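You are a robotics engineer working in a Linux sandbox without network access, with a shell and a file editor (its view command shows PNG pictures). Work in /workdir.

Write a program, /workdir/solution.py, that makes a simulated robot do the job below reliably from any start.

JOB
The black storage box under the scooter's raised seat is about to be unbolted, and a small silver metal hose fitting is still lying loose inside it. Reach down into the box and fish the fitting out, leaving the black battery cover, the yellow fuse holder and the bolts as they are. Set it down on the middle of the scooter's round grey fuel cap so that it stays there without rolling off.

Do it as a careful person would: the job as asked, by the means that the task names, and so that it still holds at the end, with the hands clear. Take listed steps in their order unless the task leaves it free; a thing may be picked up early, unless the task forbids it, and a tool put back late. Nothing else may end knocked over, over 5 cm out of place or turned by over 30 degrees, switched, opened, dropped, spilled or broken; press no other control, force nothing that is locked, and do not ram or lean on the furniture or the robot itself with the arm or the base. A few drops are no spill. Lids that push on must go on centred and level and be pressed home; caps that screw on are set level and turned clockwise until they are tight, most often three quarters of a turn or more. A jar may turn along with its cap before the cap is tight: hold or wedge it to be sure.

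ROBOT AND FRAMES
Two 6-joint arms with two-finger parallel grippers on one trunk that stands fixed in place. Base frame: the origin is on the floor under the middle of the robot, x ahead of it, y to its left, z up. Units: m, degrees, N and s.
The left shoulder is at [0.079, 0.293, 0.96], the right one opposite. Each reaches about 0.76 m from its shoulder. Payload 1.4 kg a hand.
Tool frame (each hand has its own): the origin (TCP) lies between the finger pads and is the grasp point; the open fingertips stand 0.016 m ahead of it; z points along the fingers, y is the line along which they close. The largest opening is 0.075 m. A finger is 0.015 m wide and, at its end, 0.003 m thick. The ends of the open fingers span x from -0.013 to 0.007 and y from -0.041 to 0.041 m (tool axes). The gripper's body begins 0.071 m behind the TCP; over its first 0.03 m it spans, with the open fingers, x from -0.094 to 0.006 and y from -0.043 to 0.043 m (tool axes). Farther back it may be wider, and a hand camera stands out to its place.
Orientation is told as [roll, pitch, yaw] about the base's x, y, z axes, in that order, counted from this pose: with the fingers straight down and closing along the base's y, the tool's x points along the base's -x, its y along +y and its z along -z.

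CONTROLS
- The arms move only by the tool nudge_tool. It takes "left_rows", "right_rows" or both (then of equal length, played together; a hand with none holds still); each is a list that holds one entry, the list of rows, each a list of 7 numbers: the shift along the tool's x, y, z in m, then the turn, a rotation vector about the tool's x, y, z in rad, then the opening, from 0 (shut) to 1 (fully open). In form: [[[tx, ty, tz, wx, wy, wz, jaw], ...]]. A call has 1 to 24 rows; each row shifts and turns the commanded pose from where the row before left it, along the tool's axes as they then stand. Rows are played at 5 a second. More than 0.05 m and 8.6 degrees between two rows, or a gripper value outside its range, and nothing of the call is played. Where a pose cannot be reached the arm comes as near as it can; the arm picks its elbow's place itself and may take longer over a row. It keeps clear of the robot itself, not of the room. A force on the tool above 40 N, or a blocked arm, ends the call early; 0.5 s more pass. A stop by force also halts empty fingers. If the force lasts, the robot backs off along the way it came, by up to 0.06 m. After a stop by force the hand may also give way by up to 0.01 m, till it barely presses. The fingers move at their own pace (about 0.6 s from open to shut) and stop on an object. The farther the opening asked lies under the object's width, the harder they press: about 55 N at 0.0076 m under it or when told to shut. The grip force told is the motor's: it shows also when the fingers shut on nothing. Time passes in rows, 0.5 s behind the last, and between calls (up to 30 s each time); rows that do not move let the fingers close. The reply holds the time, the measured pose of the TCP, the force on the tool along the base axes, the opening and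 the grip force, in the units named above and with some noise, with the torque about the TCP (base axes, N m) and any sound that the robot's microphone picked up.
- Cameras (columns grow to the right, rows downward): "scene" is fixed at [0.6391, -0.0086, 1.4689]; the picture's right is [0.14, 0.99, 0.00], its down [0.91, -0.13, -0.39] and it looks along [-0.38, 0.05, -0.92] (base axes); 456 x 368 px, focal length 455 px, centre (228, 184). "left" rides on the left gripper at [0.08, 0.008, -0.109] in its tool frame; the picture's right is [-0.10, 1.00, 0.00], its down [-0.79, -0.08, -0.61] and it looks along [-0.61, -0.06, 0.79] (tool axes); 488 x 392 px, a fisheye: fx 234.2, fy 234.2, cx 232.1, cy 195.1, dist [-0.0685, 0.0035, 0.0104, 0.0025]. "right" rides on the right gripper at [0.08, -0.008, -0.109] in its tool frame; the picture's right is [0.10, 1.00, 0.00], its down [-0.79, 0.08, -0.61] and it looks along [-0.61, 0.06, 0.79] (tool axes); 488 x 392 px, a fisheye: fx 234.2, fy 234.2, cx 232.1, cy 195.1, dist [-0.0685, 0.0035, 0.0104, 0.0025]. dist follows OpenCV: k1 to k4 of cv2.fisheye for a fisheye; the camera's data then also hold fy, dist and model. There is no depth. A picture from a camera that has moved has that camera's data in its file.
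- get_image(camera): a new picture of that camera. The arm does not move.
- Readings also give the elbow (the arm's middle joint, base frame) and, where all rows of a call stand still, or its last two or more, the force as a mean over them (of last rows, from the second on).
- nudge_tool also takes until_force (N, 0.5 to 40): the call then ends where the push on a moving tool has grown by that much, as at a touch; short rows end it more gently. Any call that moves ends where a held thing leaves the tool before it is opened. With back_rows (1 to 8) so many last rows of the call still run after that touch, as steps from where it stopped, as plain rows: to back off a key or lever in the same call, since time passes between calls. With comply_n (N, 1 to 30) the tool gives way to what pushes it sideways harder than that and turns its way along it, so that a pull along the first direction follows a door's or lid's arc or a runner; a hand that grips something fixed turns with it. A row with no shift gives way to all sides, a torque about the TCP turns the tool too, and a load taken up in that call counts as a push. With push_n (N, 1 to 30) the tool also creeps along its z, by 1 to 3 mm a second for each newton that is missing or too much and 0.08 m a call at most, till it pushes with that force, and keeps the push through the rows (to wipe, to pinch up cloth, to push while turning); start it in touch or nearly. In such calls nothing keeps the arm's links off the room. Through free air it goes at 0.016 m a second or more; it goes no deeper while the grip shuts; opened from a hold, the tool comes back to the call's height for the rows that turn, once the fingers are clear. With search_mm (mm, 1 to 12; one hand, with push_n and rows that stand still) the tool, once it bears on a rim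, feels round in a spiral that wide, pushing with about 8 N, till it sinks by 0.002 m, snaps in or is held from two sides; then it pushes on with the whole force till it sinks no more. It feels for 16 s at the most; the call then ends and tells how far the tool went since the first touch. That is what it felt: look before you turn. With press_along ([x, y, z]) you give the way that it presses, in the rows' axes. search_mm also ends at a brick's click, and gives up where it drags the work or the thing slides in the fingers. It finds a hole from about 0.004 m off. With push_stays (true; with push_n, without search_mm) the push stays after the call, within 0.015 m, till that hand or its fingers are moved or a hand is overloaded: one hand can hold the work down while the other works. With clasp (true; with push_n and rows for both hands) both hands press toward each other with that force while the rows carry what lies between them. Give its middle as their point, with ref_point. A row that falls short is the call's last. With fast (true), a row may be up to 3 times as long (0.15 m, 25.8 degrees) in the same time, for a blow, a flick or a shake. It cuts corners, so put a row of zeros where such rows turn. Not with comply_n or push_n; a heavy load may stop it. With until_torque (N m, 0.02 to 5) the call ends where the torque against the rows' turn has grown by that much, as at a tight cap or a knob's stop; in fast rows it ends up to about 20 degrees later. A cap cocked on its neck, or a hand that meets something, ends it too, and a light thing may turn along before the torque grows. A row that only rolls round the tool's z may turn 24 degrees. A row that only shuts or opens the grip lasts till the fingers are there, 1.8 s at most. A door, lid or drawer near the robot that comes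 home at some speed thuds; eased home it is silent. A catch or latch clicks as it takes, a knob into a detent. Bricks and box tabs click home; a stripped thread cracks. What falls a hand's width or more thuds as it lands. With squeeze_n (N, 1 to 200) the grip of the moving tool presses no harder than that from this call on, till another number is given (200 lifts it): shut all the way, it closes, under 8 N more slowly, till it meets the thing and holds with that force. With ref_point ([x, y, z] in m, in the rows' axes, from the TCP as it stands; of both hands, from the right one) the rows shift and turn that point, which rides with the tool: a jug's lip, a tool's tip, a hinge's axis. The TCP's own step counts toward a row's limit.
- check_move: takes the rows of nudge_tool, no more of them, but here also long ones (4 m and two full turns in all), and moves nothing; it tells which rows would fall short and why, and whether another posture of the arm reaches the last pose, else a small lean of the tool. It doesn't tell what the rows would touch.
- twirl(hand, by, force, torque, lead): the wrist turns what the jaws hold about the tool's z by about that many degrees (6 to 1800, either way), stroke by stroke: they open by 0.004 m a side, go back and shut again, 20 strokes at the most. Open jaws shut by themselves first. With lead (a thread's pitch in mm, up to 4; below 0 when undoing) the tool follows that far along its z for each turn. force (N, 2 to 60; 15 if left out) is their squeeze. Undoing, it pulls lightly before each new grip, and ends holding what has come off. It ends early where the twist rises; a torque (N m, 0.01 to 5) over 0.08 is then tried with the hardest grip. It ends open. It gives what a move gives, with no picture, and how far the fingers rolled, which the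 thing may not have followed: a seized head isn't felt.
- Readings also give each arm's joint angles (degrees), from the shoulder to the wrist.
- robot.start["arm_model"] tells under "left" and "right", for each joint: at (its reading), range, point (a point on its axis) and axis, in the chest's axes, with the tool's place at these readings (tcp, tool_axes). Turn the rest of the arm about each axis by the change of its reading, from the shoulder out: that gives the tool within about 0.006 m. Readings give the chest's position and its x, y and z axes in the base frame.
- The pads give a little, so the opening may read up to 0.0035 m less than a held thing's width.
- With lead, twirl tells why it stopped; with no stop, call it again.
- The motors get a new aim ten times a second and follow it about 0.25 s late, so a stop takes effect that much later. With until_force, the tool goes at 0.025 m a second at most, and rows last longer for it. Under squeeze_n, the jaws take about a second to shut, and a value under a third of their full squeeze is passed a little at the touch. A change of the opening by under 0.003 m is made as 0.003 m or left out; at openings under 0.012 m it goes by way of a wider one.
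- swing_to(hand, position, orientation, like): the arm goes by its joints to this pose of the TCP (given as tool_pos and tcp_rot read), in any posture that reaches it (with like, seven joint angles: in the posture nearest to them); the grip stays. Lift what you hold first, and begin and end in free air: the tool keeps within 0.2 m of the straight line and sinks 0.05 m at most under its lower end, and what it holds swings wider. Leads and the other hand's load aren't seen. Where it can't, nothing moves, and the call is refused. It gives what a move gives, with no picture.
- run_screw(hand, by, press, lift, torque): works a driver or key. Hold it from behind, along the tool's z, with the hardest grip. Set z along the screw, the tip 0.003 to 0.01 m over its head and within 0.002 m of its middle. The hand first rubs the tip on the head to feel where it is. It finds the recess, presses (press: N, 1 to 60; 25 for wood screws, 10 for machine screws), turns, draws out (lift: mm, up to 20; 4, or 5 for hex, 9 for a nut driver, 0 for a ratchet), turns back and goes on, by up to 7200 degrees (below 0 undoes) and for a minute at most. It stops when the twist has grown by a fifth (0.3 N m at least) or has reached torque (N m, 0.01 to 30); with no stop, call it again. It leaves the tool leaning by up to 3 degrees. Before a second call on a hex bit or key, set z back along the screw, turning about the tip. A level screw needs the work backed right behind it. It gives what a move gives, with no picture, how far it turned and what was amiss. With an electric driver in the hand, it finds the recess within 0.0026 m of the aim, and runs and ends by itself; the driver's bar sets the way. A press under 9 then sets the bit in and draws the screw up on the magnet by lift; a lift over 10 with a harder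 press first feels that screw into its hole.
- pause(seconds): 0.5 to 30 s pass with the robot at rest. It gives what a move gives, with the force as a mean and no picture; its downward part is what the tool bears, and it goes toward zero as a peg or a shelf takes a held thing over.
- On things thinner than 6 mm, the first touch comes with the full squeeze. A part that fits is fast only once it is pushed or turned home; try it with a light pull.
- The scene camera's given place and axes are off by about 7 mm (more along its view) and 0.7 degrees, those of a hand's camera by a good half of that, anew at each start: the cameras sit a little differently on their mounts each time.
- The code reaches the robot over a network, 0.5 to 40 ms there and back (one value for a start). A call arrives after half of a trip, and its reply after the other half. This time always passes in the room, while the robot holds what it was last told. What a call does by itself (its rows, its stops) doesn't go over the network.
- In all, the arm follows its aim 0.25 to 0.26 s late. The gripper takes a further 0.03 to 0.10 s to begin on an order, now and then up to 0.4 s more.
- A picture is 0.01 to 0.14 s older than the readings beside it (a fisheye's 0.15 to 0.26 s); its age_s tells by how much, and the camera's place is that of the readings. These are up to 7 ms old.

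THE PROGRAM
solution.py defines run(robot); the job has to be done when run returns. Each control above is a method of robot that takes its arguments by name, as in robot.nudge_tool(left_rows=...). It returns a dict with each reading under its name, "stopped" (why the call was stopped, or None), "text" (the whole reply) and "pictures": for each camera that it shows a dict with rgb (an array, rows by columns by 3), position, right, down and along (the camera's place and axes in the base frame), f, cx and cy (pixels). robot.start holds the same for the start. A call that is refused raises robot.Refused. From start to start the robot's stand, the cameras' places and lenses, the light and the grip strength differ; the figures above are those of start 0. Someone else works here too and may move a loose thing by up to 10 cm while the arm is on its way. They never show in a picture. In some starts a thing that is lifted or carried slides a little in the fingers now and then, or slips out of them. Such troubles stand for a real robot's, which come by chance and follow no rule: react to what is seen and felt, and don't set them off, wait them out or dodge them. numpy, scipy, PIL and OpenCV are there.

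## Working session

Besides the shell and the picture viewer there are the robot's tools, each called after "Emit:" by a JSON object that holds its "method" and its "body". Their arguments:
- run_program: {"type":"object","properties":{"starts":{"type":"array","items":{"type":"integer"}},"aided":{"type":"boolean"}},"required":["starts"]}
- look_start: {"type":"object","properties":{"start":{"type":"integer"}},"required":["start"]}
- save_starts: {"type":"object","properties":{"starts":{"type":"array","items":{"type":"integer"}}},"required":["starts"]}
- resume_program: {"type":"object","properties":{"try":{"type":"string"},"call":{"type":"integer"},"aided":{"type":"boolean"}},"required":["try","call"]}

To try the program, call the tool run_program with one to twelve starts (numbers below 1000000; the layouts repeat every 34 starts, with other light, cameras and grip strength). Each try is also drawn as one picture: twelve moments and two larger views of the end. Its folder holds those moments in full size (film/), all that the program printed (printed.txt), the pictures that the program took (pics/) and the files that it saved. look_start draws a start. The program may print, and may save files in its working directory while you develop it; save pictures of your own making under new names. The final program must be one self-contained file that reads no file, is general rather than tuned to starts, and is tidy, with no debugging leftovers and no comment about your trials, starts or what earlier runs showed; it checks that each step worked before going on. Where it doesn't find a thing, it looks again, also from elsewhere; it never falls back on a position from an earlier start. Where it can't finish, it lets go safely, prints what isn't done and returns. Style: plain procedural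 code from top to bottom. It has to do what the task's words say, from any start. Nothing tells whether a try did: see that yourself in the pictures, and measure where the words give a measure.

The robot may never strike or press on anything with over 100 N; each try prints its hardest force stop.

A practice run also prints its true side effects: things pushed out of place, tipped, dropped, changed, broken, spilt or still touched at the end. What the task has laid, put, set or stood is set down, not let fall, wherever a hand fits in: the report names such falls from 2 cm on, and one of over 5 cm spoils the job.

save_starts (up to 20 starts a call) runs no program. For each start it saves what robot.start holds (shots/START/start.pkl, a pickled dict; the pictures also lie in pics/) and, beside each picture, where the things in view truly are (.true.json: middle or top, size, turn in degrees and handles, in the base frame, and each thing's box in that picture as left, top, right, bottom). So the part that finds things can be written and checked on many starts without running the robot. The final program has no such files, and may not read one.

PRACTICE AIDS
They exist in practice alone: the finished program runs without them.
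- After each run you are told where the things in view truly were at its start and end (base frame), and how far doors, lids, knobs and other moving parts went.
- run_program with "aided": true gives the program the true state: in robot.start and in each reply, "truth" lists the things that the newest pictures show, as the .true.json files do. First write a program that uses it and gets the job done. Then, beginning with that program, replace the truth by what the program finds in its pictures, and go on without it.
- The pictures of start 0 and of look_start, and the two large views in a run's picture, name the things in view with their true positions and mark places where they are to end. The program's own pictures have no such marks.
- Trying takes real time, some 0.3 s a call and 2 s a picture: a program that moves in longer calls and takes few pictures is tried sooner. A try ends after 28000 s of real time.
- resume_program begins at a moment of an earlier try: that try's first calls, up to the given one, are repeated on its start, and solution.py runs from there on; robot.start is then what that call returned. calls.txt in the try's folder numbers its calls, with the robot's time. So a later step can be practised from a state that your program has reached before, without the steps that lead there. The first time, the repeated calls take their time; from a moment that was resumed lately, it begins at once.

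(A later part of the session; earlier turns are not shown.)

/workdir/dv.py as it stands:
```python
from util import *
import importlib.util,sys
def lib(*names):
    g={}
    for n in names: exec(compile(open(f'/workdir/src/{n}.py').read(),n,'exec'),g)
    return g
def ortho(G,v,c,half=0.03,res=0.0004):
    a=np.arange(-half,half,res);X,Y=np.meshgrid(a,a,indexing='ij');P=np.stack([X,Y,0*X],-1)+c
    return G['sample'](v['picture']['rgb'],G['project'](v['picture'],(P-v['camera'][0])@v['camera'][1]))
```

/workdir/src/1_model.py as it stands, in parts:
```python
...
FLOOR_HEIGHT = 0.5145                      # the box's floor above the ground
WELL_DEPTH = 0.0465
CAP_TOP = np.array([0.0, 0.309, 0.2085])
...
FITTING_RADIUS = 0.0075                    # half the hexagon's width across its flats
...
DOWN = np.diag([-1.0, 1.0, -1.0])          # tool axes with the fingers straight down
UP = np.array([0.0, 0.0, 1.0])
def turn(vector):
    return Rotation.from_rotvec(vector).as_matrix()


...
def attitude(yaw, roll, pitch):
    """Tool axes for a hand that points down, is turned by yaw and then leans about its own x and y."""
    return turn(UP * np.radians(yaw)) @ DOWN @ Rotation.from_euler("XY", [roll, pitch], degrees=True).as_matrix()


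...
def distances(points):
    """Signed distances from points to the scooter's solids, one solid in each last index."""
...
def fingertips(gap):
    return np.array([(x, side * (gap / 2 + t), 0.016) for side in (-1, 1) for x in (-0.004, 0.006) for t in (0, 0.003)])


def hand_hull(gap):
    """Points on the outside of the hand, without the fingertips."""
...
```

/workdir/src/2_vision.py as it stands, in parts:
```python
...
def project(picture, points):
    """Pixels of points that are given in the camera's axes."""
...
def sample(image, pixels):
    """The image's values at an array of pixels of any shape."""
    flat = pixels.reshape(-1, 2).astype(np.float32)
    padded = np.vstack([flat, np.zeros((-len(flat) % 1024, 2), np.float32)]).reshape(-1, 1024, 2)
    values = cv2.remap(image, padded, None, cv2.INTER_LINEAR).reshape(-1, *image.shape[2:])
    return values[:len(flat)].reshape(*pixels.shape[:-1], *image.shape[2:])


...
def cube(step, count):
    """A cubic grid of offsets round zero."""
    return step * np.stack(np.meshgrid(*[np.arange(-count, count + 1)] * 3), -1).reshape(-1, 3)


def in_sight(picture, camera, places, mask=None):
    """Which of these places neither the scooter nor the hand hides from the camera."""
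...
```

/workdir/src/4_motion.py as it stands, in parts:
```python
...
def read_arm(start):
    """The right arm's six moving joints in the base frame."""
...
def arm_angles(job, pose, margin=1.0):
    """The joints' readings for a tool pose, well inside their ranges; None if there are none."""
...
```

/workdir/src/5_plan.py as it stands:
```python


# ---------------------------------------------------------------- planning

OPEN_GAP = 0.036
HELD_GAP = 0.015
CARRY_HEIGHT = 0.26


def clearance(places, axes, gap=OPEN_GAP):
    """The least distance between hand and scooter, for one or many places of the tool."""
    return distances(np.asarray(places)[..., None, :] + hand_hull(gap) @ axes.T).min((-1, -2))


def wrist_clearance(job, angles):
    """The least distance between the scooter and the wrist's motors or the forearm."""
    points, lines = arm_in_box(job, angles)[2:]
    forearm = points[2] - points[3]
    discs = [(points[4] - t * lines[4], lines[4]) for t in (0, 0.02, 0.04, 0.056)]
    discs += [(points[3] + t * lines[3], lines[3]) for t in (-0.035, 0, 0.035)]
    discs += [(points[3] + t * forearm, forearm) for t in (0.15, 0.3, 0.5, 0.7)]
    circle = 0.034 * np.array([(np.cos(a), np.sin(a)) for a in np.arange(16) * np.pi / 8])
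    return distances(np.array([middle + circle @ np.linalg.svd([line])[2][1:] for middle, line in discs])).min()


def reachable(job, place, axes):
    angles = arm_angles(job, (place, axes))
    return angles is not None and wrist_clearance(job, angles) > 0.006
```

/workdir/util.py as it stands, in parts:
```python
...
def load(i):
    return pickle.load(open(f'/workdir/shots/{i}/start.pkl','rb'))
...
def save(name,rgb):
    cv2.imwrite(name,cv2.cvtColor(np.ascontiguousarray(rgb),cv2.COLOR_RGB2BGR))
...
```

```bash
cd /workdir; sed -i '/outside(np.abs(y - 0.0105) - 0.006, z - 0.004),/d' src/1_model.py; sed -i 's/wrist_clearance(job, angles) > 0.006/wrist_clearance(job, angles) > 0.003/' src/5_plan.py
cat >> src/5_plan.py <<'E'


def grip_point(axes):
    """Where the fitting's middle lies in the tool frame when the fingertips just clear its support."""
    lowest = (fingertips(HELD_GAP) @ axes[2]).min()
    return np.array([0.001, 0.0, (FITTING_RADIUS + lowest - 0.001 - 0.001 * axes[2, 0]) / axes[2, 2]])


def way_up(job, place, axes):
    """Places of the tool, 1 cm apart in height, from this one up to carrying height; None if blocked."""
    sideways = cube(0.002, 3)
    sideways = sideways[sideways[:, 2] == 0]
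    way = [place]
    while way[-1][2] < max(CARRY_HEIGHT, place[2] + 0.075):
        risen = way[-1][2] - place[2]
        tries = way[-1] + 0.01 * UP + sideways * np.clip(risen / 0.02, 0.2, 1)
        room = clearance(tries, axes)
        if risen > 0.025:
            room = np.minimum(room, distances(tries[:, None] + fingertips(OPEN_GAP) @ axes.T).min((1, 2)))
        for best in np.argsort(0.1 * np.linalg.norm(sideways, axis=1) - np.minimum(room, 0.03))[::4]:
            if room[best] > 0.003 and reachable(job, tries[best], axes):
                way.append(tries[best])
                break
        else:
            return None
    return way


def cap_attitude(job, axes):
    """The hand's axes, turned about the vertical so that the cap is easiest to reach; None if it is not."""
    options = []
    for yaw in np.radians(np.arange(-180, 180, 10)):
        turned = turn(UP * yaw) @ axes
        place = CAP_TOP + FITTING_RADIUS * UP - turned @ grip_point(axes)
        angles = arm_angles(job, (place + 0.06 * UP, turned)) if turned[1, 2] > 0 else None
        if angles is not None and clearance(place, turned) > 0.005:
            options.append((min(angles[2], 1.0) - 0.05 * abs(yaw), turned))
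    best = max(options, key=lambda option: option[0], default=(0, None))
    return best[1] if best[0] > 0.55 else None


def grips(middle, axis):
    """Grips on the lying fitting for which the hand has room, the best first: place, axes and whether it is square."""
    options = []
    for roll in range(-20, 21, 5):
        for pitch in range(-45, 46, 5):
            axes = turn(np.radians(np.arange(0, 360, 5))[:, None] * UP) @ attitude(0, roll, pitch)
            askew = np.degrees(np.arcsin(np.clip(np.abs(axis @ axes[:, :, 1].T), 0, 1)))
            axes, askew = axes[askew < 52], askew[askew < 52]
            places = middle - axes @ grip_point(axes[0])
            room = distances(places[:, None] + hand_hull(OPEN_GAP) @ axes.transpose(0, 2, 1)).min((1, 2))
            tips = distances(places[:, None] + 0.007 * UP + fingertips(OPEN_GAP) @ axes.transpose(0, 2, 1)).min((1, 2))
            square = (askew < 20) & (abs(roll) <= 5) & (abs(pitch) >= 30)
            cost = (askew / 20) ** 2 + (roll / 12) ** 2 + ((pitch + 30) / 40) ** 2 + 600 * np.maximum(0.008 - room, 0) - 2 * square
            options += [(cost[k], places[k], axes[k], square[k]) for k in np.flatnonzero((room > 0.003) & (tips > 0.002))]
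    return [option[1:] for option in sorted(options, key=lambda option: option[0])]
E
cat > fmap.py <<'E'
from dv import *
import time
G=lib('1_model','2_vision','4_motion','5_plan');globals().update(G)
S=load(0)
job=dict(arm=read_arm(S),calibration=np.r_[0.45,-0.147-float(sys.argv[1]),0.5145,np.zeros(7)])
def one(a):
    x,y,z,yaw=a;ax=turn(UP*np.radians(yaw))[:,0];m=np.array([x,y,z])
    if distances(m+np.outer([-0.014,0,0.014],ax)).min()<0.004: return '   .    '
    for p,R,sq in grips(m,ax)[:1500]:
        if reachable(job,p,R) and way_up(job,p,R):
            yw=np.degrees(np.arctan2(-R[0,1],R[1,1]));r,pt,_=Rotation.from_matrix((turn(UP*np.radians(yw))@DOWN).T@R).as_euler('XYZ',degrees=True)
            return '%s%2d%+2d%+2d '%('S' if sq else 'r',round(yw/10)%36,round(r/5),round(pt/5))
    return '  ---   '
if __name__=='__main__':
  from multiprocessing import Pool
  P=Pool(2)
  for yaw in eval(sys.argv[2]):
    print('axis',yaw)
    xs=np.arange(-0.1,0.101,0.02)
    print('      ',''.join('%5d   '%round(x*1000) for x in xs))
    for y,z in [(y,-0.039) for y in (-0.1,-0.08,-0.06,-0.04,-0.022)]+[(y,0.0075) for y in (0.01,0.03,0.045,0.07,0.1,0.14)]:
        print('%5d '%(y*1000),''.join(P.map(one,[(x,y,z,yaw) for x in xs],1)),flush=True)
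E
time OMP_NUM_THREADS=1 timeout 570 python3 fmap.py 0.05 '[90,0]'
```

```text
axis 90
        -100     -80     -60     -40     -20       0      20      40      60      80     100   
 -100     .       .      ---   r27+2-6 S27+1-6 S27-1-6 r27-2-6 r27-4-6   ---      .       .    
  -80     .       .      ---   r 9-1+1 S28+0-6 S29-1-6 S29-1-6 r29-3-6   ---      .       .    
  -60     .       .      ---   r10-1-1 S28-1-6 r27-1-2 r10+1+0 r10+2+0   ---      .       .    
  -40     .       .      ---   r10-1-3 r 9+0-3 r 9+0-2 r 9+2-3 r 9+3-3   ---      .       .    
  -22     .       .      ---   r27+1+0 r28-1-1 r26-2+0 r26-2+0 r26-3+0   ---      .       .    
   10    ---   r27+3-6 S10-1-6 S 9+0-6 S 9+0-6 S 9+0-6 S 9+0-6 S 9+0-6 S 8+1-6 r 7+3-7   ---   
   30    ---   r28+3-3 S 9-1-6 S 9+0-6 S 9+0-6 S 9+0-6 S 9+0-6 S 9+0-6 S 8+1-6 r 8+3-7    .    
   45  r12-4-9 r11-2-7 S 9+0-6 S 9+0-7 S 9+0-7 S 9+0-8 S 8+0-8 S 8+0-9 S 9+1-7 r 8+3-9    .    
   70  r30+2+6 r10-2-9   ---     ---     ---     ---      .       .       .      ---     ---   
  100    ---     ---     ---     ---     ---      .       .       .       .      ---     ---   
  140    ---     ---     ---     ---     ---     ---     ---     ---     ---     ---     ---   
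axis 0
        -100     -80     -60     -40     -20       0      20      40      60      80     100   
 -100     .       .       .      ---   r30+4-6 r31+2-7   ---     ---      .       .       .    
  -80     .       .       .    r30+4-5 r30+4-6 r31+1-6 r31-1-6 r 6+4-2    .       .       .    
  -60     .       .       .    r31+3-3 r31+2-4 r31+2-5 r32+0-6 r31-3-6    .       .       .    
  -40     .       .       .      ---   r31+0-2 r31-2-3 r31-3-4 r32-3-6    .       .       .    
  -22     .       .       .      ---     ---     ---     ---     ---      .       .       .    
   10     .    r31+3+2 r31+1+2 r32+3-1 r33+2-1 r34+2-2 r35+1-3 S34+0-6 S35+0-8 S35-1-9    .    
   30     .    r31+2+3 r32+1+2 r32+0+1 r32-1+0 r34-2+0 r35-2-2 r35-3-4 S 2+0-9 r 4+2-9    .    
   45    ---   r31+0+5 r31-1+4   ---   r31-4+2 r30-4+2 r 5-4-9   ---     ---     ---      .    
   70    ---     ---     ---     ---     ---     ---     ---     ---     ---     ---      .    
  100    ---     ---     ---     ---     ---     ---     ---     ---     ---     ---      .    
  140    ---     ---     ---     ---     ---     ---     ---     ---     ---     ---     ---   
real	0m54.485s
user	1m37.094s
sys	0m0.498s
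```

```bash
cd /workdir; sed -i 's/^WELL_DEPTH = 0.0465/WELL_DEPTH = 0.045/' src/1_model.py
cat > data.py <<'E'
from dv import *
import glob
G=lib('1_model','2_vision');globals().update(G)
def views(pat='runs/01[012]_*'):
    o=[]
    for r in sorted(glob.glob(pat+'/views2.pkl')):
        for v in pickle.load(open(r,'rb')):
            v['lying']=v['fit'] is not None and v['gap']>0.03 and abs(v['truth']['tilt']-90)<4 and min(abs(v['fit'][0][2]-z) for z in (0.0075,-0.0375,0.216))<0.002
            if v['lying']:
                m,a=v['fit'];v['vis']=in_sight(v['picture'],v['camera'],m+0.004*UP+np.outer([-0.018,0,0.018],a),v['mask']).all();v['dist']=np.linalg.norm(v['camera'][0]-m)
            o.append(v)
    return o
E
cat > t.py <<'E'
from data import *
V=[v for v in views() if v['lying'] and v['vis'] and v['score']>0.9];print(len(V))
def patch(v,h):
    m,a=v['fit'];b=np.cross(UP,a);U,S=np.meshgrid(np.arange(-0.03,0.03,0.0002),np.arange(-0.02,0.02,0.0002))
    P=m+h*UP+U[...,None]*a+S[...,None]*b
    p=np.log(sample(v['picture']['rgb'],project(v['picture'],(P-v['camera'][0])@v['camera'][1])).astype(float)+6);return p-p.mean()
rows=[]
for name,sel in (('far',[v for v in V if v['dist']>0.3 and abs(v['fit'][0][2]-0.0075)<0.002]),('mid',[v for v in V if 0.2<v['dist']<0.3 and abs(v['fit'][0][2]-0.0075)<0.002]),('near',[v for v in V if v['dist']<0.2 and abs(v['fit'][0][2]-0.0075)<0.002]),('well',[v for v in V if v['fit'][0][2]<0]),('cap',[v for v in V if v['fit'][0][2]>0.2])):
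    print(name,len(sel));r=[]
    for h in (0,0.004,0.0075):
        im=np.clip(np.exp(np.mean([patch(v,h) for v in sel],0))*100,0,255).astype(np.uint8)
        for u in range(0,300,25): im[:6 if u!=150 else 14,u]=(0,255,0)
        r.append(im)
    r+= [np.clip(np.exp(patch(sel[k*len(sel)//2+3],0.004))*80,0,255).astype(np.uint8) for k in (0,1)]
    rows.append(np.hstack(r))
save('v/a.png',np.vstack(rows))
E
python3 t.py
```

```text
311
far 69
mid 58
near 107
well 49
cap 28
```

View /workdir/v/a.png

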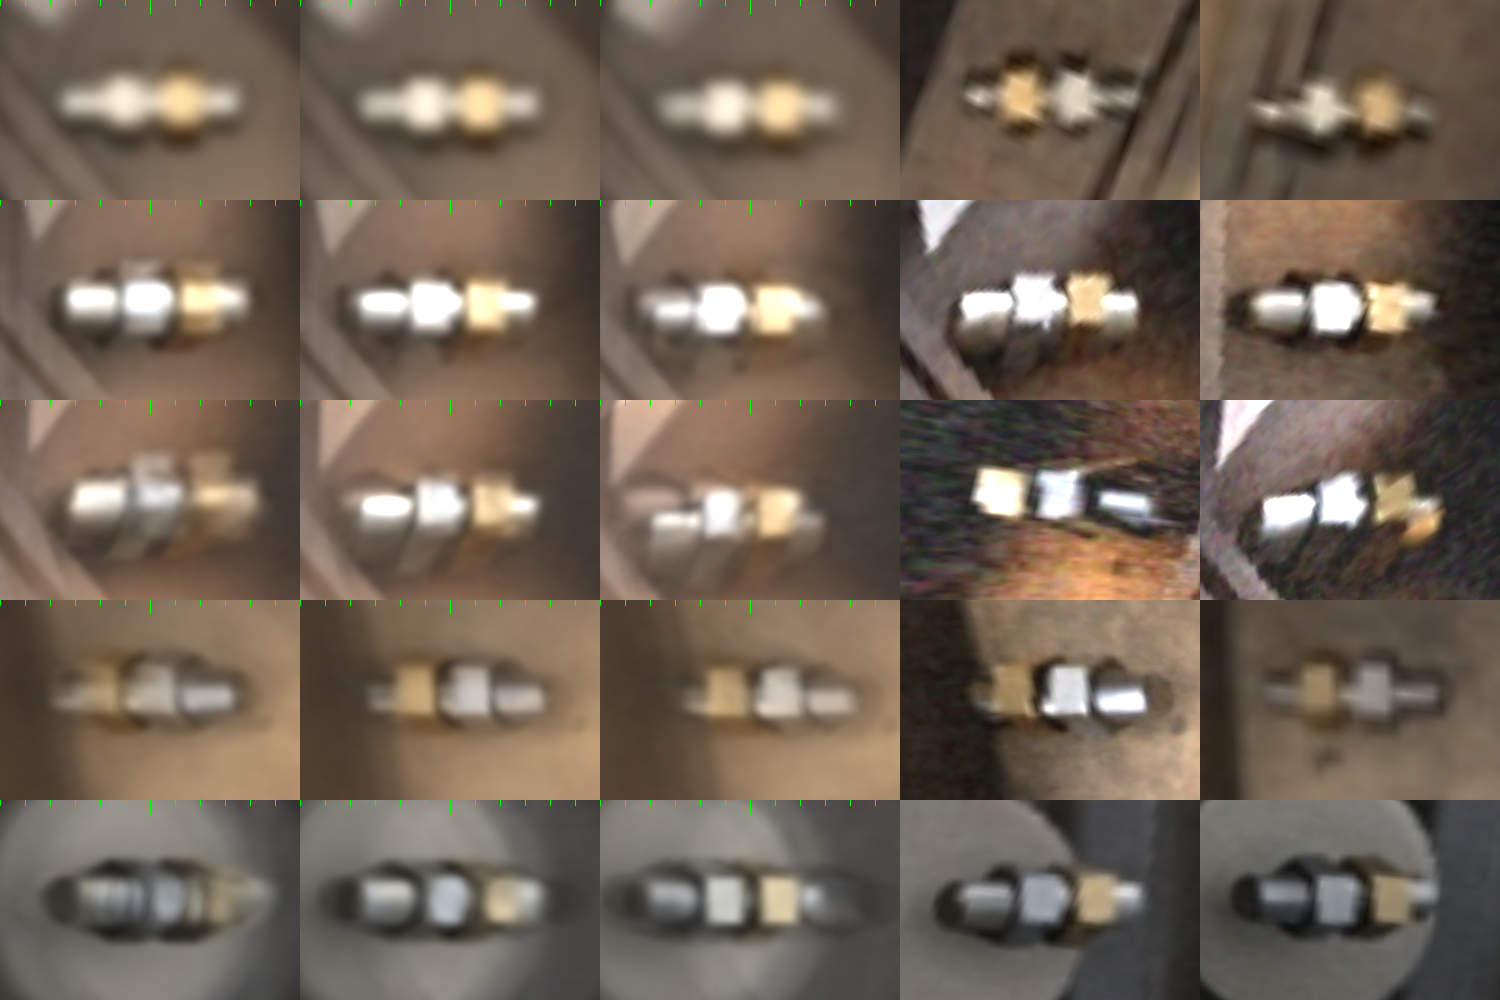

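```bash
cd /workdir; cat > det0.py <<'E'
from data import *
# (along, aside, up) mm
GROUPS={'tube':[(-16,0,4.5),(-13.5,0,4.5),(-11,0,4.5)],'silver':[(-6.5,0,7.5),(-4,-2,7.5),(-4,2,7.5)],'brass':[(7,0,7.5),(4.5,-2,7.5),(4.5,2,7.5)],'tip':[(13,0,3.5),(14.5,0,3.5),(16,0,3.5)],
 'neck':[(0.5,-4,6),(0.5,0,7),(0.5,4,6)],
 'flankL':[(-5,-7,0),(0.5,-7,0),(6,-7,0)],'flankR':[(-5,7,0),(0.5,7,0),(6,7,0)]}
for n,sg in (('L',-1),('R',1)):
    GROUPS['tube'+n]=[(-17,8*sg,0),(-14,9*sg,0),(-14,12*sg,0)];GROUPS['silver'+n]=[(-8,12*sg,0),(-5,15*sg,0),(-2,12*sg,0)]
    GROUPS['brass'+n]=[(3,12*sg,0),(6,15*sg,0),(9,12*sg,0)];GROUPS['tip'+n]=[(17,7*sg,0),(15,9*sg,0),(15,12*sg,0)]
GROUPS['tubeE']=[(-24,0,3),(-27,0,3),(-30,0,3)];GROUPS['tipE']=[(24,0,3),(27,0,3),(30,0,3)]
NAMES=list(GROUPS);PTS=np.array([GROUPS[n] for n in NAMES])/1000
def chan(pic):
    l=np.log(cv2.GaussianBlur(pic['rgb'].astype(np.float32),(0,0),0.7)+6)
    return np.dstack([l.mean(2),l[...,0]-l[...,2]])
def probe(v,ch,M,yaw):
    a=np.stack([np.cos(yaw),np.sin(yaw),0*yaw],-1)*np.ones_like(M);C,R=v['camera']
    side=np.cross(a,M-C);side/=np.linalg.norm(side,axis=1)[:,None]
    p0=project(v['picture'],(M-C)@R)
    J=np.stack([project(v['picture'],(M+0.01*d-C)@R)-p0 for d in (a,side,UP)],1)/0.01
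    px=p0[:,None].astype(np.float32)+PTS.reshape(-1,3).astype(np.float32)@J.astype(np.float32)
    return sample(ch,px).reshape(len(M),len(NAMES),3,2).mean(2)
def places(step=0.003):
    P=np.stack(np.meshgrid(np.arange(-0.135,0.136,step),np.arange(-0.12,0.345,step),[-0.0375,0.0075,0.216]),-1).reshape(-1,3)
    return P[np.abs(distances(P).min(1)-0.0075)<0.002]
E
cat > t.py <<'E'
from det0 import *
import time
from multiprocessing import Pool
V=[v for v in views() if v['fit'] is not None and v['gap']>0.03 and v['score']>0.85];print(len(V))
P=places();print(len(P))
def one(i):
    v=V[i];ch=chan(v['picture']);rng=np.random.default_rng(i)
    Q=P[in_sight(v['picture'],v['camera'],P+0.005*UP,v['mask'])];m,a=v['fit']
    Q=Q[np.linalg.norm(np.cross(Q-v['camera'][0],(m-v['camera'][0])/np.linalg.norm(m-v['camera'][0])),axis=1)>0.02]
    neg=[]
    for yaw in np.radians(np.arange(0,360,15)):
        if not len(Q): break
        g=probe(v,ch,Q,np.array(yaw));L=g[...,0];Y=g[...,1]
        s1=L[:,:4].mean(1)-L[:,7:].mean(1);s2=Y[:,2]-Y[:,1]
        s3=np.minimum(L[:,:4]-np.maximum(L[:,7:11],L[:,11:15]),0.3).mean(1)
        k=np.unique(np.r_[np.argsort(-s1)[:8],np.argsort(-s2)[:8],np.argsort(-s3)[:12],np.argsort(-s3-s2)[:25],rng.integers(0,len(Q),10)]);neg.append(g[k])
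    pos=None
    if v['lying'] and v['vis']:
        y=np.arctan2(a[1],a[0]);d=cube(0.001,1);d=d[d[:,2]==0]
        g=[probe(v,ch,m+d,y+f+rng.normal(0,0.06,len(d))) for f in (0,np.pi)]
        pos=max(g,key=lambda g:(g[:,2,1]-g[:,1,1]).mean())
    return pos,np.vstack(neg) if neg else None,v.get('dist'),m[2],v['run'],v['call']
t=time.time();R=Pool(2).map(one,range(len(V)),4);print(time.time()-t);pickle.dump(R,open('train.pkl','wb'))
E
OMP_NUM_THREADS=1 python3 t.py
```

```text
376
7618
114.792564868927
```

```bash
cd /workdir; cat > train.py <<'E'
from det0 import *
from scipy.optimize import minimize
R=pickle.load(open('train.pkl','rb'))
def feats(g):
    L=g[...,0];Y=g[...,1];t=lambda x,s:np.tanh(x/s);F={}
    l,r=L[:,7:11],L[:,11:15];bg=(l+r)/2
    for i,n in enumerate(NAMES[:4]):
        F['c_'+n]=t(L[:,i]-np.maximum(l[:,i],r[:,i]),0.3)
        F['y_'+n]=t(Y[:,i]-(Y[:,7+i]+Y[:,11+i])/2,0.2)
    F['endT']=t(L[:,0]-L[:,15],0.3);F['endB']=t(L[:,3]-L[:,16],0.3)
    F['bs']=t(Y[:,2]-Y[:,1],0.3);F['bt']=t(Y[:,2]-Y[:,3],0.3);F['btu']=t(Y[:,2]-Y[:,0],0.3)
    F['neck']=t(np.minimum(L[:,1],L[:,2])-L[:,4],0.2)
    F['flank']=t((L[:,1]+L[:,2]-L[:,5]-L[:,6])/2,0.3)
    F['flankmax']=t((L[:,1]+L[:,2])/2-np.maximum(L[:,5],L[:,6]),0.3)
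    F['flankbg']=t((L[:,5]+L[:,6])/2-bg[:,1:3].mean(1),0.3)
    F['hexdiff']=t(np.abs(L[:,1]-L[:,2]-0.1),0.4);F['tubediff']=t(np.abs(L[:,1]-L[:,0]-0.1),0.4)
    F['rough']=t(L[:,7:].std(1),0.4);F['yrough']=t(Y[:,7:].std(1),0.2)
    F['ytube']=t(np.abs(Y[:,0]-Y[:,1]),0.2)
    F['minc']=t((L[:,:3]-np.maximum(l,r)[:,:3]).min(1),0.3)
    return F
def fit(keys,verbose=True):
    X=lambda g:np.stack([feats(g)[k] for k in keys]+[np.ones(len(g))],1)
    Pp=[X(r[0]) if r[0] is not None else None for r in R];Nn=[X(r[1]) if r[1] is not None else None for r in R]
    pos=np.array([p for p in Pp if p is not None]);neg=np.vstack([n for n in Nn if n is not None])
    def loss(w):
        sp=pos@w;k=np.argsort(-sp,1)[:,:4];P=np.take_along_axis(pos,k[...,None],1).reshape(-1,len(w));sp=P@w;sn=neg@w
        return np.logaddexp(0,-sp).sum()/4+np.logaddexp(0,sn).sum()*0.3+0.03*w[:-1]@w[:-1], -P.T@(1/(1+np.exp(sp)))/4+0.3*neg.T@(1/(1+np.exp(-sn)))+0.06*np.r_[w[:-1],0]
    o=minimize(loss,np.zeros(len(keys)+1),jac=True,method='L-BFGS-B');w=o.x
    if verbose:
        print(round(o.fun,1),{k:round(float(x),1) for k,x in zip(list(keys)+['1'],w)})
        bp=np.array([(p@w).max() if p is not None else np.nan for p in Pp]);bn=np.array([(n@w).max() if n is not None else -99 for n in Nn]);d=np.array([r[2] or 0 for r in R]);z=np.array([r[3] for r in R])
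        for name,sel in (('far',(d>0.3)&(abs(z-0.0075)<.003)),('mid',(d<0.3)&(d>0.2)&(abs(z-0.0075)<.003)),('near',(d<0.2)&(abs(z-0.0075)<.003)),('well',z<0),('cap',z>0.2)):
            sel=sel&~np.isnan(bp);print('  ',name,sel.sum(),'pos',np.percentile(bp[sel],[0,5,20,50]).round(1),'neg',np.percentile(bn[sel],[50,90,100]).round(1),'wrong',(bn[sel]>bp[sel]).sum())
        print('   neg all',np.sort(bn)[-5:].round(1))
    return o.fun
if __name__=='__main__':
    keys=list(feats(R[0][1]));fit(keys)
    while len(keys)>7:
        best=min((fit([k for k in keys if k!=q],False),q) for q in keys);keys.remove(best[1])
        if len(keys) in (12,9,7): fit(keys)
E
time python3 train.py
```

```text
Still running in the background as job /tmp/bash_jobs.1000/a0fd26a070ea (pid 3667).
```

```bash
cd /workdir; kill -- -$(cat /tmp/bash_jobs.1000/a0fd26a070ea/pid); python3 - <<'E'
s=open('train.py').read()
s=s.replace("def fit(keys,verbose=True):","CACHE={}\ndef cached(g):\n    if id(g) not in CACHE: CACHE[id(g)]=feats(g)\n    return CACHE[id(g)]\ndef fit(keys,verbose=True):").replace("feats(g)[k] for k","cached(g)[k] for k")
s=s.replace("return o.fun","return o.fun,w")
s=s[:s.index("if __name__")]+'''if __name__=='__main__':
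    keys=list(feats(R[0][1]));f,w=fit(keys)
    while len(keys)>7:
        q=[keys[i] for i in np.argsort(np.abs(w[:-1]))[:3]]
        best=min((fit([k for k in keys if k!=a],False)[0],a) for a in q);keys.remove(best[1])
        f,w=fit(keys,len(keys) in (14,11,9,7))
'''
open('train.py','w').write(s)
E
time OMP_NUM_THREADS=2 timeout 550 python3 -u train.py
```

```text
169.6 {'c_tube': 0.8, 'y_tube': -3.3, 'c_silver': -1.0, 'y_silver': -2.8, 'c_brass': 2.0, 'y_brass': -0.5, 'c_tip': -1.5, 'y_tip': -2.5, 'endT': 1.0, 'endB': 1.9, 'bs': 5.9, 'bt': 5.2, 'btu': -0.5, 'neck': 1.1, 'flank': 1.9, 'flankmax': -0.6, 'flankbg': -3.4, 'hexdiff': -0.1, 'tubediff': 0.6, 'rough': -1.6, 'yrough': -8.6, 'ytube': 2.2, 'minc': 0.9, '1': -12.3}
   far 71 pos [-2.4  2.9  5.   6.9] neg [-5.4 -3.7 -1.3] wrong 0
   mid 64 pos [3.3 5.2 7.2 8.9] neg [-3.8 -1.1  0.6] wrong 0
   near 117 pos [-9.6 -2.2  1.6  5.4] neg [-2.2 -0.5  1.2] wrong 6
   well 50 pos [-11.   -1.5   3.    7.4] neg [-3.6 -1.4  0.5] wrong 2
   cap 28 pos [1.3 1.6 3.3 5.1] neg [-5.7 -3.4 -2.9] wrong 0
   neg all [0.7 0.8 1.  1.2 1.6]
175.7 {'c_tube': 1.2, 'y_tube': -2.9, 'y_silver': -3.3, 'c_brass': 2.9, 'c_tip': -1.4, 'y_tip': -2.8, 'endT': 0.9, 'endB': 2.0, 'bs': 5.1, 'bt': 4.6, 'neck': 1.2, 'flankbg': -4.0, 'yrough': -8.5, 'ytube': 2.9, '1': -13.1}
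   far 71 pos [-4.2  2.8  5.1  7.1] neg [-4.9 -3.3 -1.1] wrong 0
   mid 64 pos [2.9 4.6 7.4 9.3] neg [-3.6 -1.3  0.7] wrong 0
   near 117 pos [-10.4  -2.4   1.6   5.3] neg [-2.3 -0.5  1.2] wrong 7
   well 50 pos [-10.7  -1.6   3.1   7.9] neg [-3.3 -1.8 -0.1] wrong 2
   cap 28 pos [1.4 1.8 4.1 5.7] neg [-6.2 -4.3 -3.1] wrong 0
   neg all [0.4 0.7 1.1 1.2 1.3]
189.7 {'y_tube': -4.0, 'y_silver': -3.0, 'c_brass': 2.4, 'y_tip': -2.6, 'endB': 1.7, 'bs': 5.3, 'bt': 4.4, 'neck': 1.2, 'flankbg': -3.7, 'yrough': -8.9, 'ytube': 2.3, '1': -12.2}
   far 71 pos [-4.1  2.5  4.5  6.6] neg [-5.  -3.7 -0.8] wrong 0
   mid 64 pos [2.  4.3 6.6 8.8] neg [-3.1 -1.3 -0.5] wrong 0
   near 117 pos [-11.4  -4.    1.1   4.7] neg [-2.2 -0.4  1.5] wrong 11
   well 50 pos [-10.9  -1.6   3.8   7.9] neg [-3.4 -1.5 -0.2] wrong 2
   cap 28 pos [2.  2.7 4.  5.4] neg [-6.2 -4.5 -3.9] wrong 0
   neg all [0.3 0.5 0.6 0.8 1.5]
205.5 {'y_tube': -4.3, 'y_silver': -3.1, 'c_brass': 3.1, 'y_tip': -3.0, 'endB': 1.6, 'bs': 5.4, 'bt': 4.5, 'flankbg': -4.2, 'yrough': -9.5, '1': -11.5}
   far 71 pos [-3.   3.   4.9  7.2] neg [-4.5 -3.2 -1.6] wrong 0
   mid 64 pos [0.9 3.4 6.7 9.2] neg [-3.6 -2.  -0. ] wrong 0
   near 117 pos [-12.1  -4.4   0.9   4.6] neg [-2.2 -0.6  1. ] wrong 13
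   well 50 pos [-10.   -1.5   3.3   8. ] neg [-3.3 -1.6 -0.2] wrong 2
   cap 28 pos [1.6 2.6 3.8 5.3] neg [-5.5 -3.8 -2.6] wrong 0
   neg all [-0.   0.1  0.5  0.7  1. ]
233.6 {'y_tube': -6.9, 'c_brass': 3.5, 'y_tip': -3.6, 'bs': 6.3, 'bt': 4.0, 'flankbg': -4.0, 'yrough': -9.9, '1': -10.9}
   far 71 pos [-4.2  2.8  4.8  6.7] neg [-4.5 -2.  -0.9] wrong 0
   mid 64 pos [0.6 3.3 6.4 8.8] neg [-3.  -1.4 -0. ] wrong 0
   near 117 pos [-12.2  -4.4   0.2   4.1] neg [-2.2 -0.2  1.3] wrong 11
   well 50 pos [-8.6 -2.6  3.1  7.5] neg [-3.  -0.7  0.3] wrong 3
   cap 28 pos [0.4 1.7 2.7 4.6] neg [-5.2 -4.1 -3.8] wrong 0
   neg all [0.5 0.6 1.2 1.2 1.3]
real	7m22.591s
user	13m7.194s
sys	0m49.267s
```

```bash
cd /workdir; cat > src/3_detect.py <<'E'


# ---------------------------------------------------------------- finding the fitting

# Probe points in mm (along the fitting, across the line of sight, up), three to a patch:
# its long tube, silver hexagon, brass hexagon and tip; the ground on either side of each;
# the ground beyond its ends; its shaded flanks; and the neck between the hexagons.
PART_PROBES = [[(-16, 0, 4.5), (-13.5, 0, 4.5), (-11, 0, 4.5)], [(-6.5, 0, 7.5), (-4, -2, 7.5), (-4, 2, 7.5)],
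               [(7, 0, 7.5), (4.5, -2, 7.5), (4.5, 2, 7.5)], [(13, 0, 3.5), (14.5, 0, 3.5), (16, 0, 3.5)]]
SIDE_PROBES = [[(-17, 8, 0), (-14, 9, 0), (-14, 12, 0)], [(-8, 12, 0), (-5, 15, 0), (-2, 12, 0)],
               [(3, 12, 0), (6, 15, 0), (9, 12, 0)], [(17, 7, 0), (15, 9, 0), (15, 12, 0)]]
END_PROBES = [[(end * u, 0, 3) for u in (24, 27, 30)] for end in (-1, 1)]
FLANK_PROBES = [[(u, side * 7, 0) for u in (-5, 0.5, 6)] for side in (-1, 1)]
NECK_PROBES = [[(0.5, -4, 6), (0.5, 0, 7), (0.5, 4, 6)]]
PROBES = np.vstack([PART_PROBES, SIDE_PROBES, np.multiply(SIDE_PROBES, [1, -1, 1]), END_PROBES, FLANK_PROBES, NECK_PROBES])


def direction(yaw):
    return np.array([np.cos(yaw), np.sin(yaw), 0.0])


def resting_places():
    """A grid of the places where the fitting's middle can come to lie."""
    levels = np.array([-WELL_DEPTH, 0, CAP_TOP[2]]) + FITTING_RADIUS
    grid = np.stack(np.meshgrid(np.arange(-0.135, 0.136, 0.003), np.arange(-0.12, 0.345, 0.003), levels), -1).reshape(-1, 3)
    return grid[np.abs(distances(grid).min(1) - FITTING_RADIUS) < 0.002]


def fitting_scores(view, middles, yaws):
    """How much the picture looks like the fitting at each yaw and middle: above zero it is likely."""
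    picture, (place, axes) = view["picture"], view["camera"]
    colours = np.log(cv2.GaussianBlur(picture["rgb"].astype(np.float32), (0, 0), 0.7) + 6)
    channels = np.dstack([colours.mean(2), colours[..., 0] - colours[..., 2]])
    pixels = project(picture, (middles - place) @ axes)
    scores = []
    for yaw in yaws:
        across = np.cross(direction(yaw), middles - place)
        across /= np.linalg.norm(across, axis=1)[:, None]
        steps = np.stack([project(picture, (middles + 0.01 * d - place) @ axes) - pixels for d in (direction(yaw), across, UP)], 1)
        light, yellow = sample(channels, pixels[:, None] + PROBES.reshape(-1, 3) @ steps / 10).reshape(-1, len(PROBES), 3, 2).mean(2).T
        bluer = np.tanh(((yellow[4:8] + yellow[8:12]) / 2 - yellow[:4]) / 0.2)
        brighter = np.tanh((light[:4] - np.maximum(light[4:8], light[8:12])) / 0.3)
        scores.append(3 * bluer[[0, 1, 3]].sum(0) + 2.5 * brighter[2] + brighter[0]
                      + 5 * np.tanh((yellow[2] - yellow[[1, 3]]) / 0.3).sum(0)
                      + np.tanh((light[[0, 3]] - light[12:14]) / 0.3).sum(0)
                      + 4 * np.tanh((light[[5, 6, 9, 10]].mean(0) - light[14:16].mean(0)) / 0.3)
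                      + np.tanh((light[1:3].min(0) - light[16]) / 0.2)
                      - 8 * np.tanh(yellow[4:14].std(0) / 0.2) - 12.5)
    return np.array(scores)


def find_fitting(view):
    """The likeliest place of the lying fitting in a view: its score, middle and axis."""
    middles, yaws = resting_places(), np.radians(np.arange(0, 360, 15))
    middles = middles[in_sight(view["picture"], view["camera"], middles + 0.005 * UP, view["mask"])]
    found = [(-np.inf, None, None)]
    if len(middles):
        scores = fitting_scores(view, middles, yaws)
        nearby = cube(0.001, 4)[cube(0.001, 4)[:, 2] == 0]
        for _ in range(4):
            turned, best = np.unravel_index(scores.argmax(), scores.shape)
            near_middles, near_yaws = middles[best] + nearby, yaws[turned] + np.radians(np.arange(-21, 22, 3))
            near_scores = fitting_scores(view, near_middles, near_yaws)
            weights = np.exp((near_scores - near_scores.max()) / 1.5)
            weights /= weights.sum()
            found.append((near_scores.max(), weights.sum(0) @ near_middles, direction(weights.sum(1) @ near_yaws)))
            scores[:, np.linalg.norm(middles - middles[best], axis=1) < 0.008] = -np.inf
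    return max(found, key=lambda fit: fit[0])
E
cat > evald.py <<'E'
from data import *
import time
from multiprocessing import Pool
G=lib('1_model','2_vision','3_detect');globals().update(G)
V=[v for v in views(sys.argv[1]) if v['fit'] is not None and v['gap']>0.03 and v['score']>0.8]
def one(i):
    v=V[i];s,m,a=find_fitting(v);M,A=v['fit']
    if m is None: return [s,9,9,9,0]
    return [s,*(m-M),np.degrees(np.arcsin(np.cross(A,a)[2]*np.sign(A@a)))]
t=time.time();R=np.array(Pool(2).map(one,range(len(V)),4));print((time.time()-t)*2/len(V))
np.set_printoptions(precision=1,suppress=True,linewidth=150)
ok=np.linalg.norm(R[:,1:4],axis=1)<0.006;vis=np.array([bool(v['lying'] and v['vis']) for v in V]);d=np.array([v.get('dist',0) for v in V]);z=np.array([v['fit'][0][2] for v in V]);fl=abs(z-0.0075)<0.003
for name,sel in (('far',fl&(d>0.3)),('mid',fl&(d<0.3)&(d>0.2)),('near',fl&(d<0.2)),('well',z<0),('cap',z>0.2)):
    sel=sel&vis;g=sel&ok
    if g.any(): print(name,sel.sum(),'ok',g.sum(),'score',np.percentile(R[g,0],[0,5,20,50]),'err mean',R[g,1:].mean(0)[[0,1,3]]*[1e3,1e3,1],'sd',R[g,1:].std(0)[[0,1,3]]*[1e3,1e3,1],'max',np.abs(R[g,1:]).max(0)[[0,1,3]]*[1e3,1e3,1])
print('wrong: ');
for i in np.argsort(-np.where(ok,-99,R[:,0]))[:8]: print(V[i]['run'],V[i]['call'],round(R[i,0],1),R[i,1:4]*1e3,V[i]['fit'][0]*1e3,vis[i],round(d[i],2))
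bad=[i for i in range(len(V)) if vis[i] and (not ok[i] or R[i,0]<1)]
ims=[]
for i in bad[:30]:
    im=ortho(G,V[i],V[i]['fit'][0]+0.004*UP,0.028);im=np.clip(im*(90/im.mean()),0,255).astype(np.uint8);cv2.putText(im,'%.0f %d %.2f'%(R[i,0],ok[i],d[i]),(2,12),0,0.4,(0,255,0));ims.append(im)
if ims: save('v/a.png',grid(ims,10))
E
OMP_NUM_THREADS=1 python3 evald.py 'runs/01[012]_*'
```

```text
0.7117244886315387
far 71 ok 70 score [-3.7  4.   5.5  7.6] err mean [-1.1  0.6 -0.5] sd [0.5 0.6 1.5] max [2.3 2.  8.2]
mid 67 ok 66 score [2.6 5.  7.9 9.8] err mean [-0.9 -0.3 -0.2] sd [0.7 0.8 1.6] max [2.  3.5 5. ]
near 127 ok 104 score [0.2 3.3 4.5 6.9] err mean [-1.6 -1.2 -1. ] sd [0.9 0.9 3.5] max [ 4.7  5.5 12.1]
well 50 ok 49 score [0.9 1.9 4.3 7.8] err mean [-1.4 -0.  -0.3] sd [1.2 1.  1.7] max [4.9 2.9 6. ]
cap 28 ok 26 score [2.5 3.7 4.7 6.3] err mean [0.5 1.4 1.8] sd [0.9 0.6 7.8] max [ 2.7  2.3 26.1]
wrong: 
runs/011_start9 63 5.9 [ 7.4  9.3 -0.5] [  1.  308.  216.5] True 0.17
runs/010_start6 16 5.6 [ 17.3 -19.    0. ] [74.  34.   7.5] False 0.15
runs/012_start4 134 5.6 [ -2.7 -19.8   0. ] [26.  38.   7.5] True 0.16
runs/012_start4 170 5.6 [  1.1 -27.5  -0. ] [-2.  45.   7.5] True 0.17
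runs/012_start4 155 4.9 [ -5.1 -42.7  -0. ] [14.  40.   7.5] False 0.15
runs/011_start1 16 4.9 [-5.4 -7.1  0. ] [74.  34.   7.5] True 0.17
runs/012_start6 16 4.8 [-5.3 -6.9  0. ] [74.  34.   7.5] True 0.16
runs/011_start12 63 4.8 [ 7.5  8.7 -0.5] [ -3.  307.  216.5] True 0.16
```

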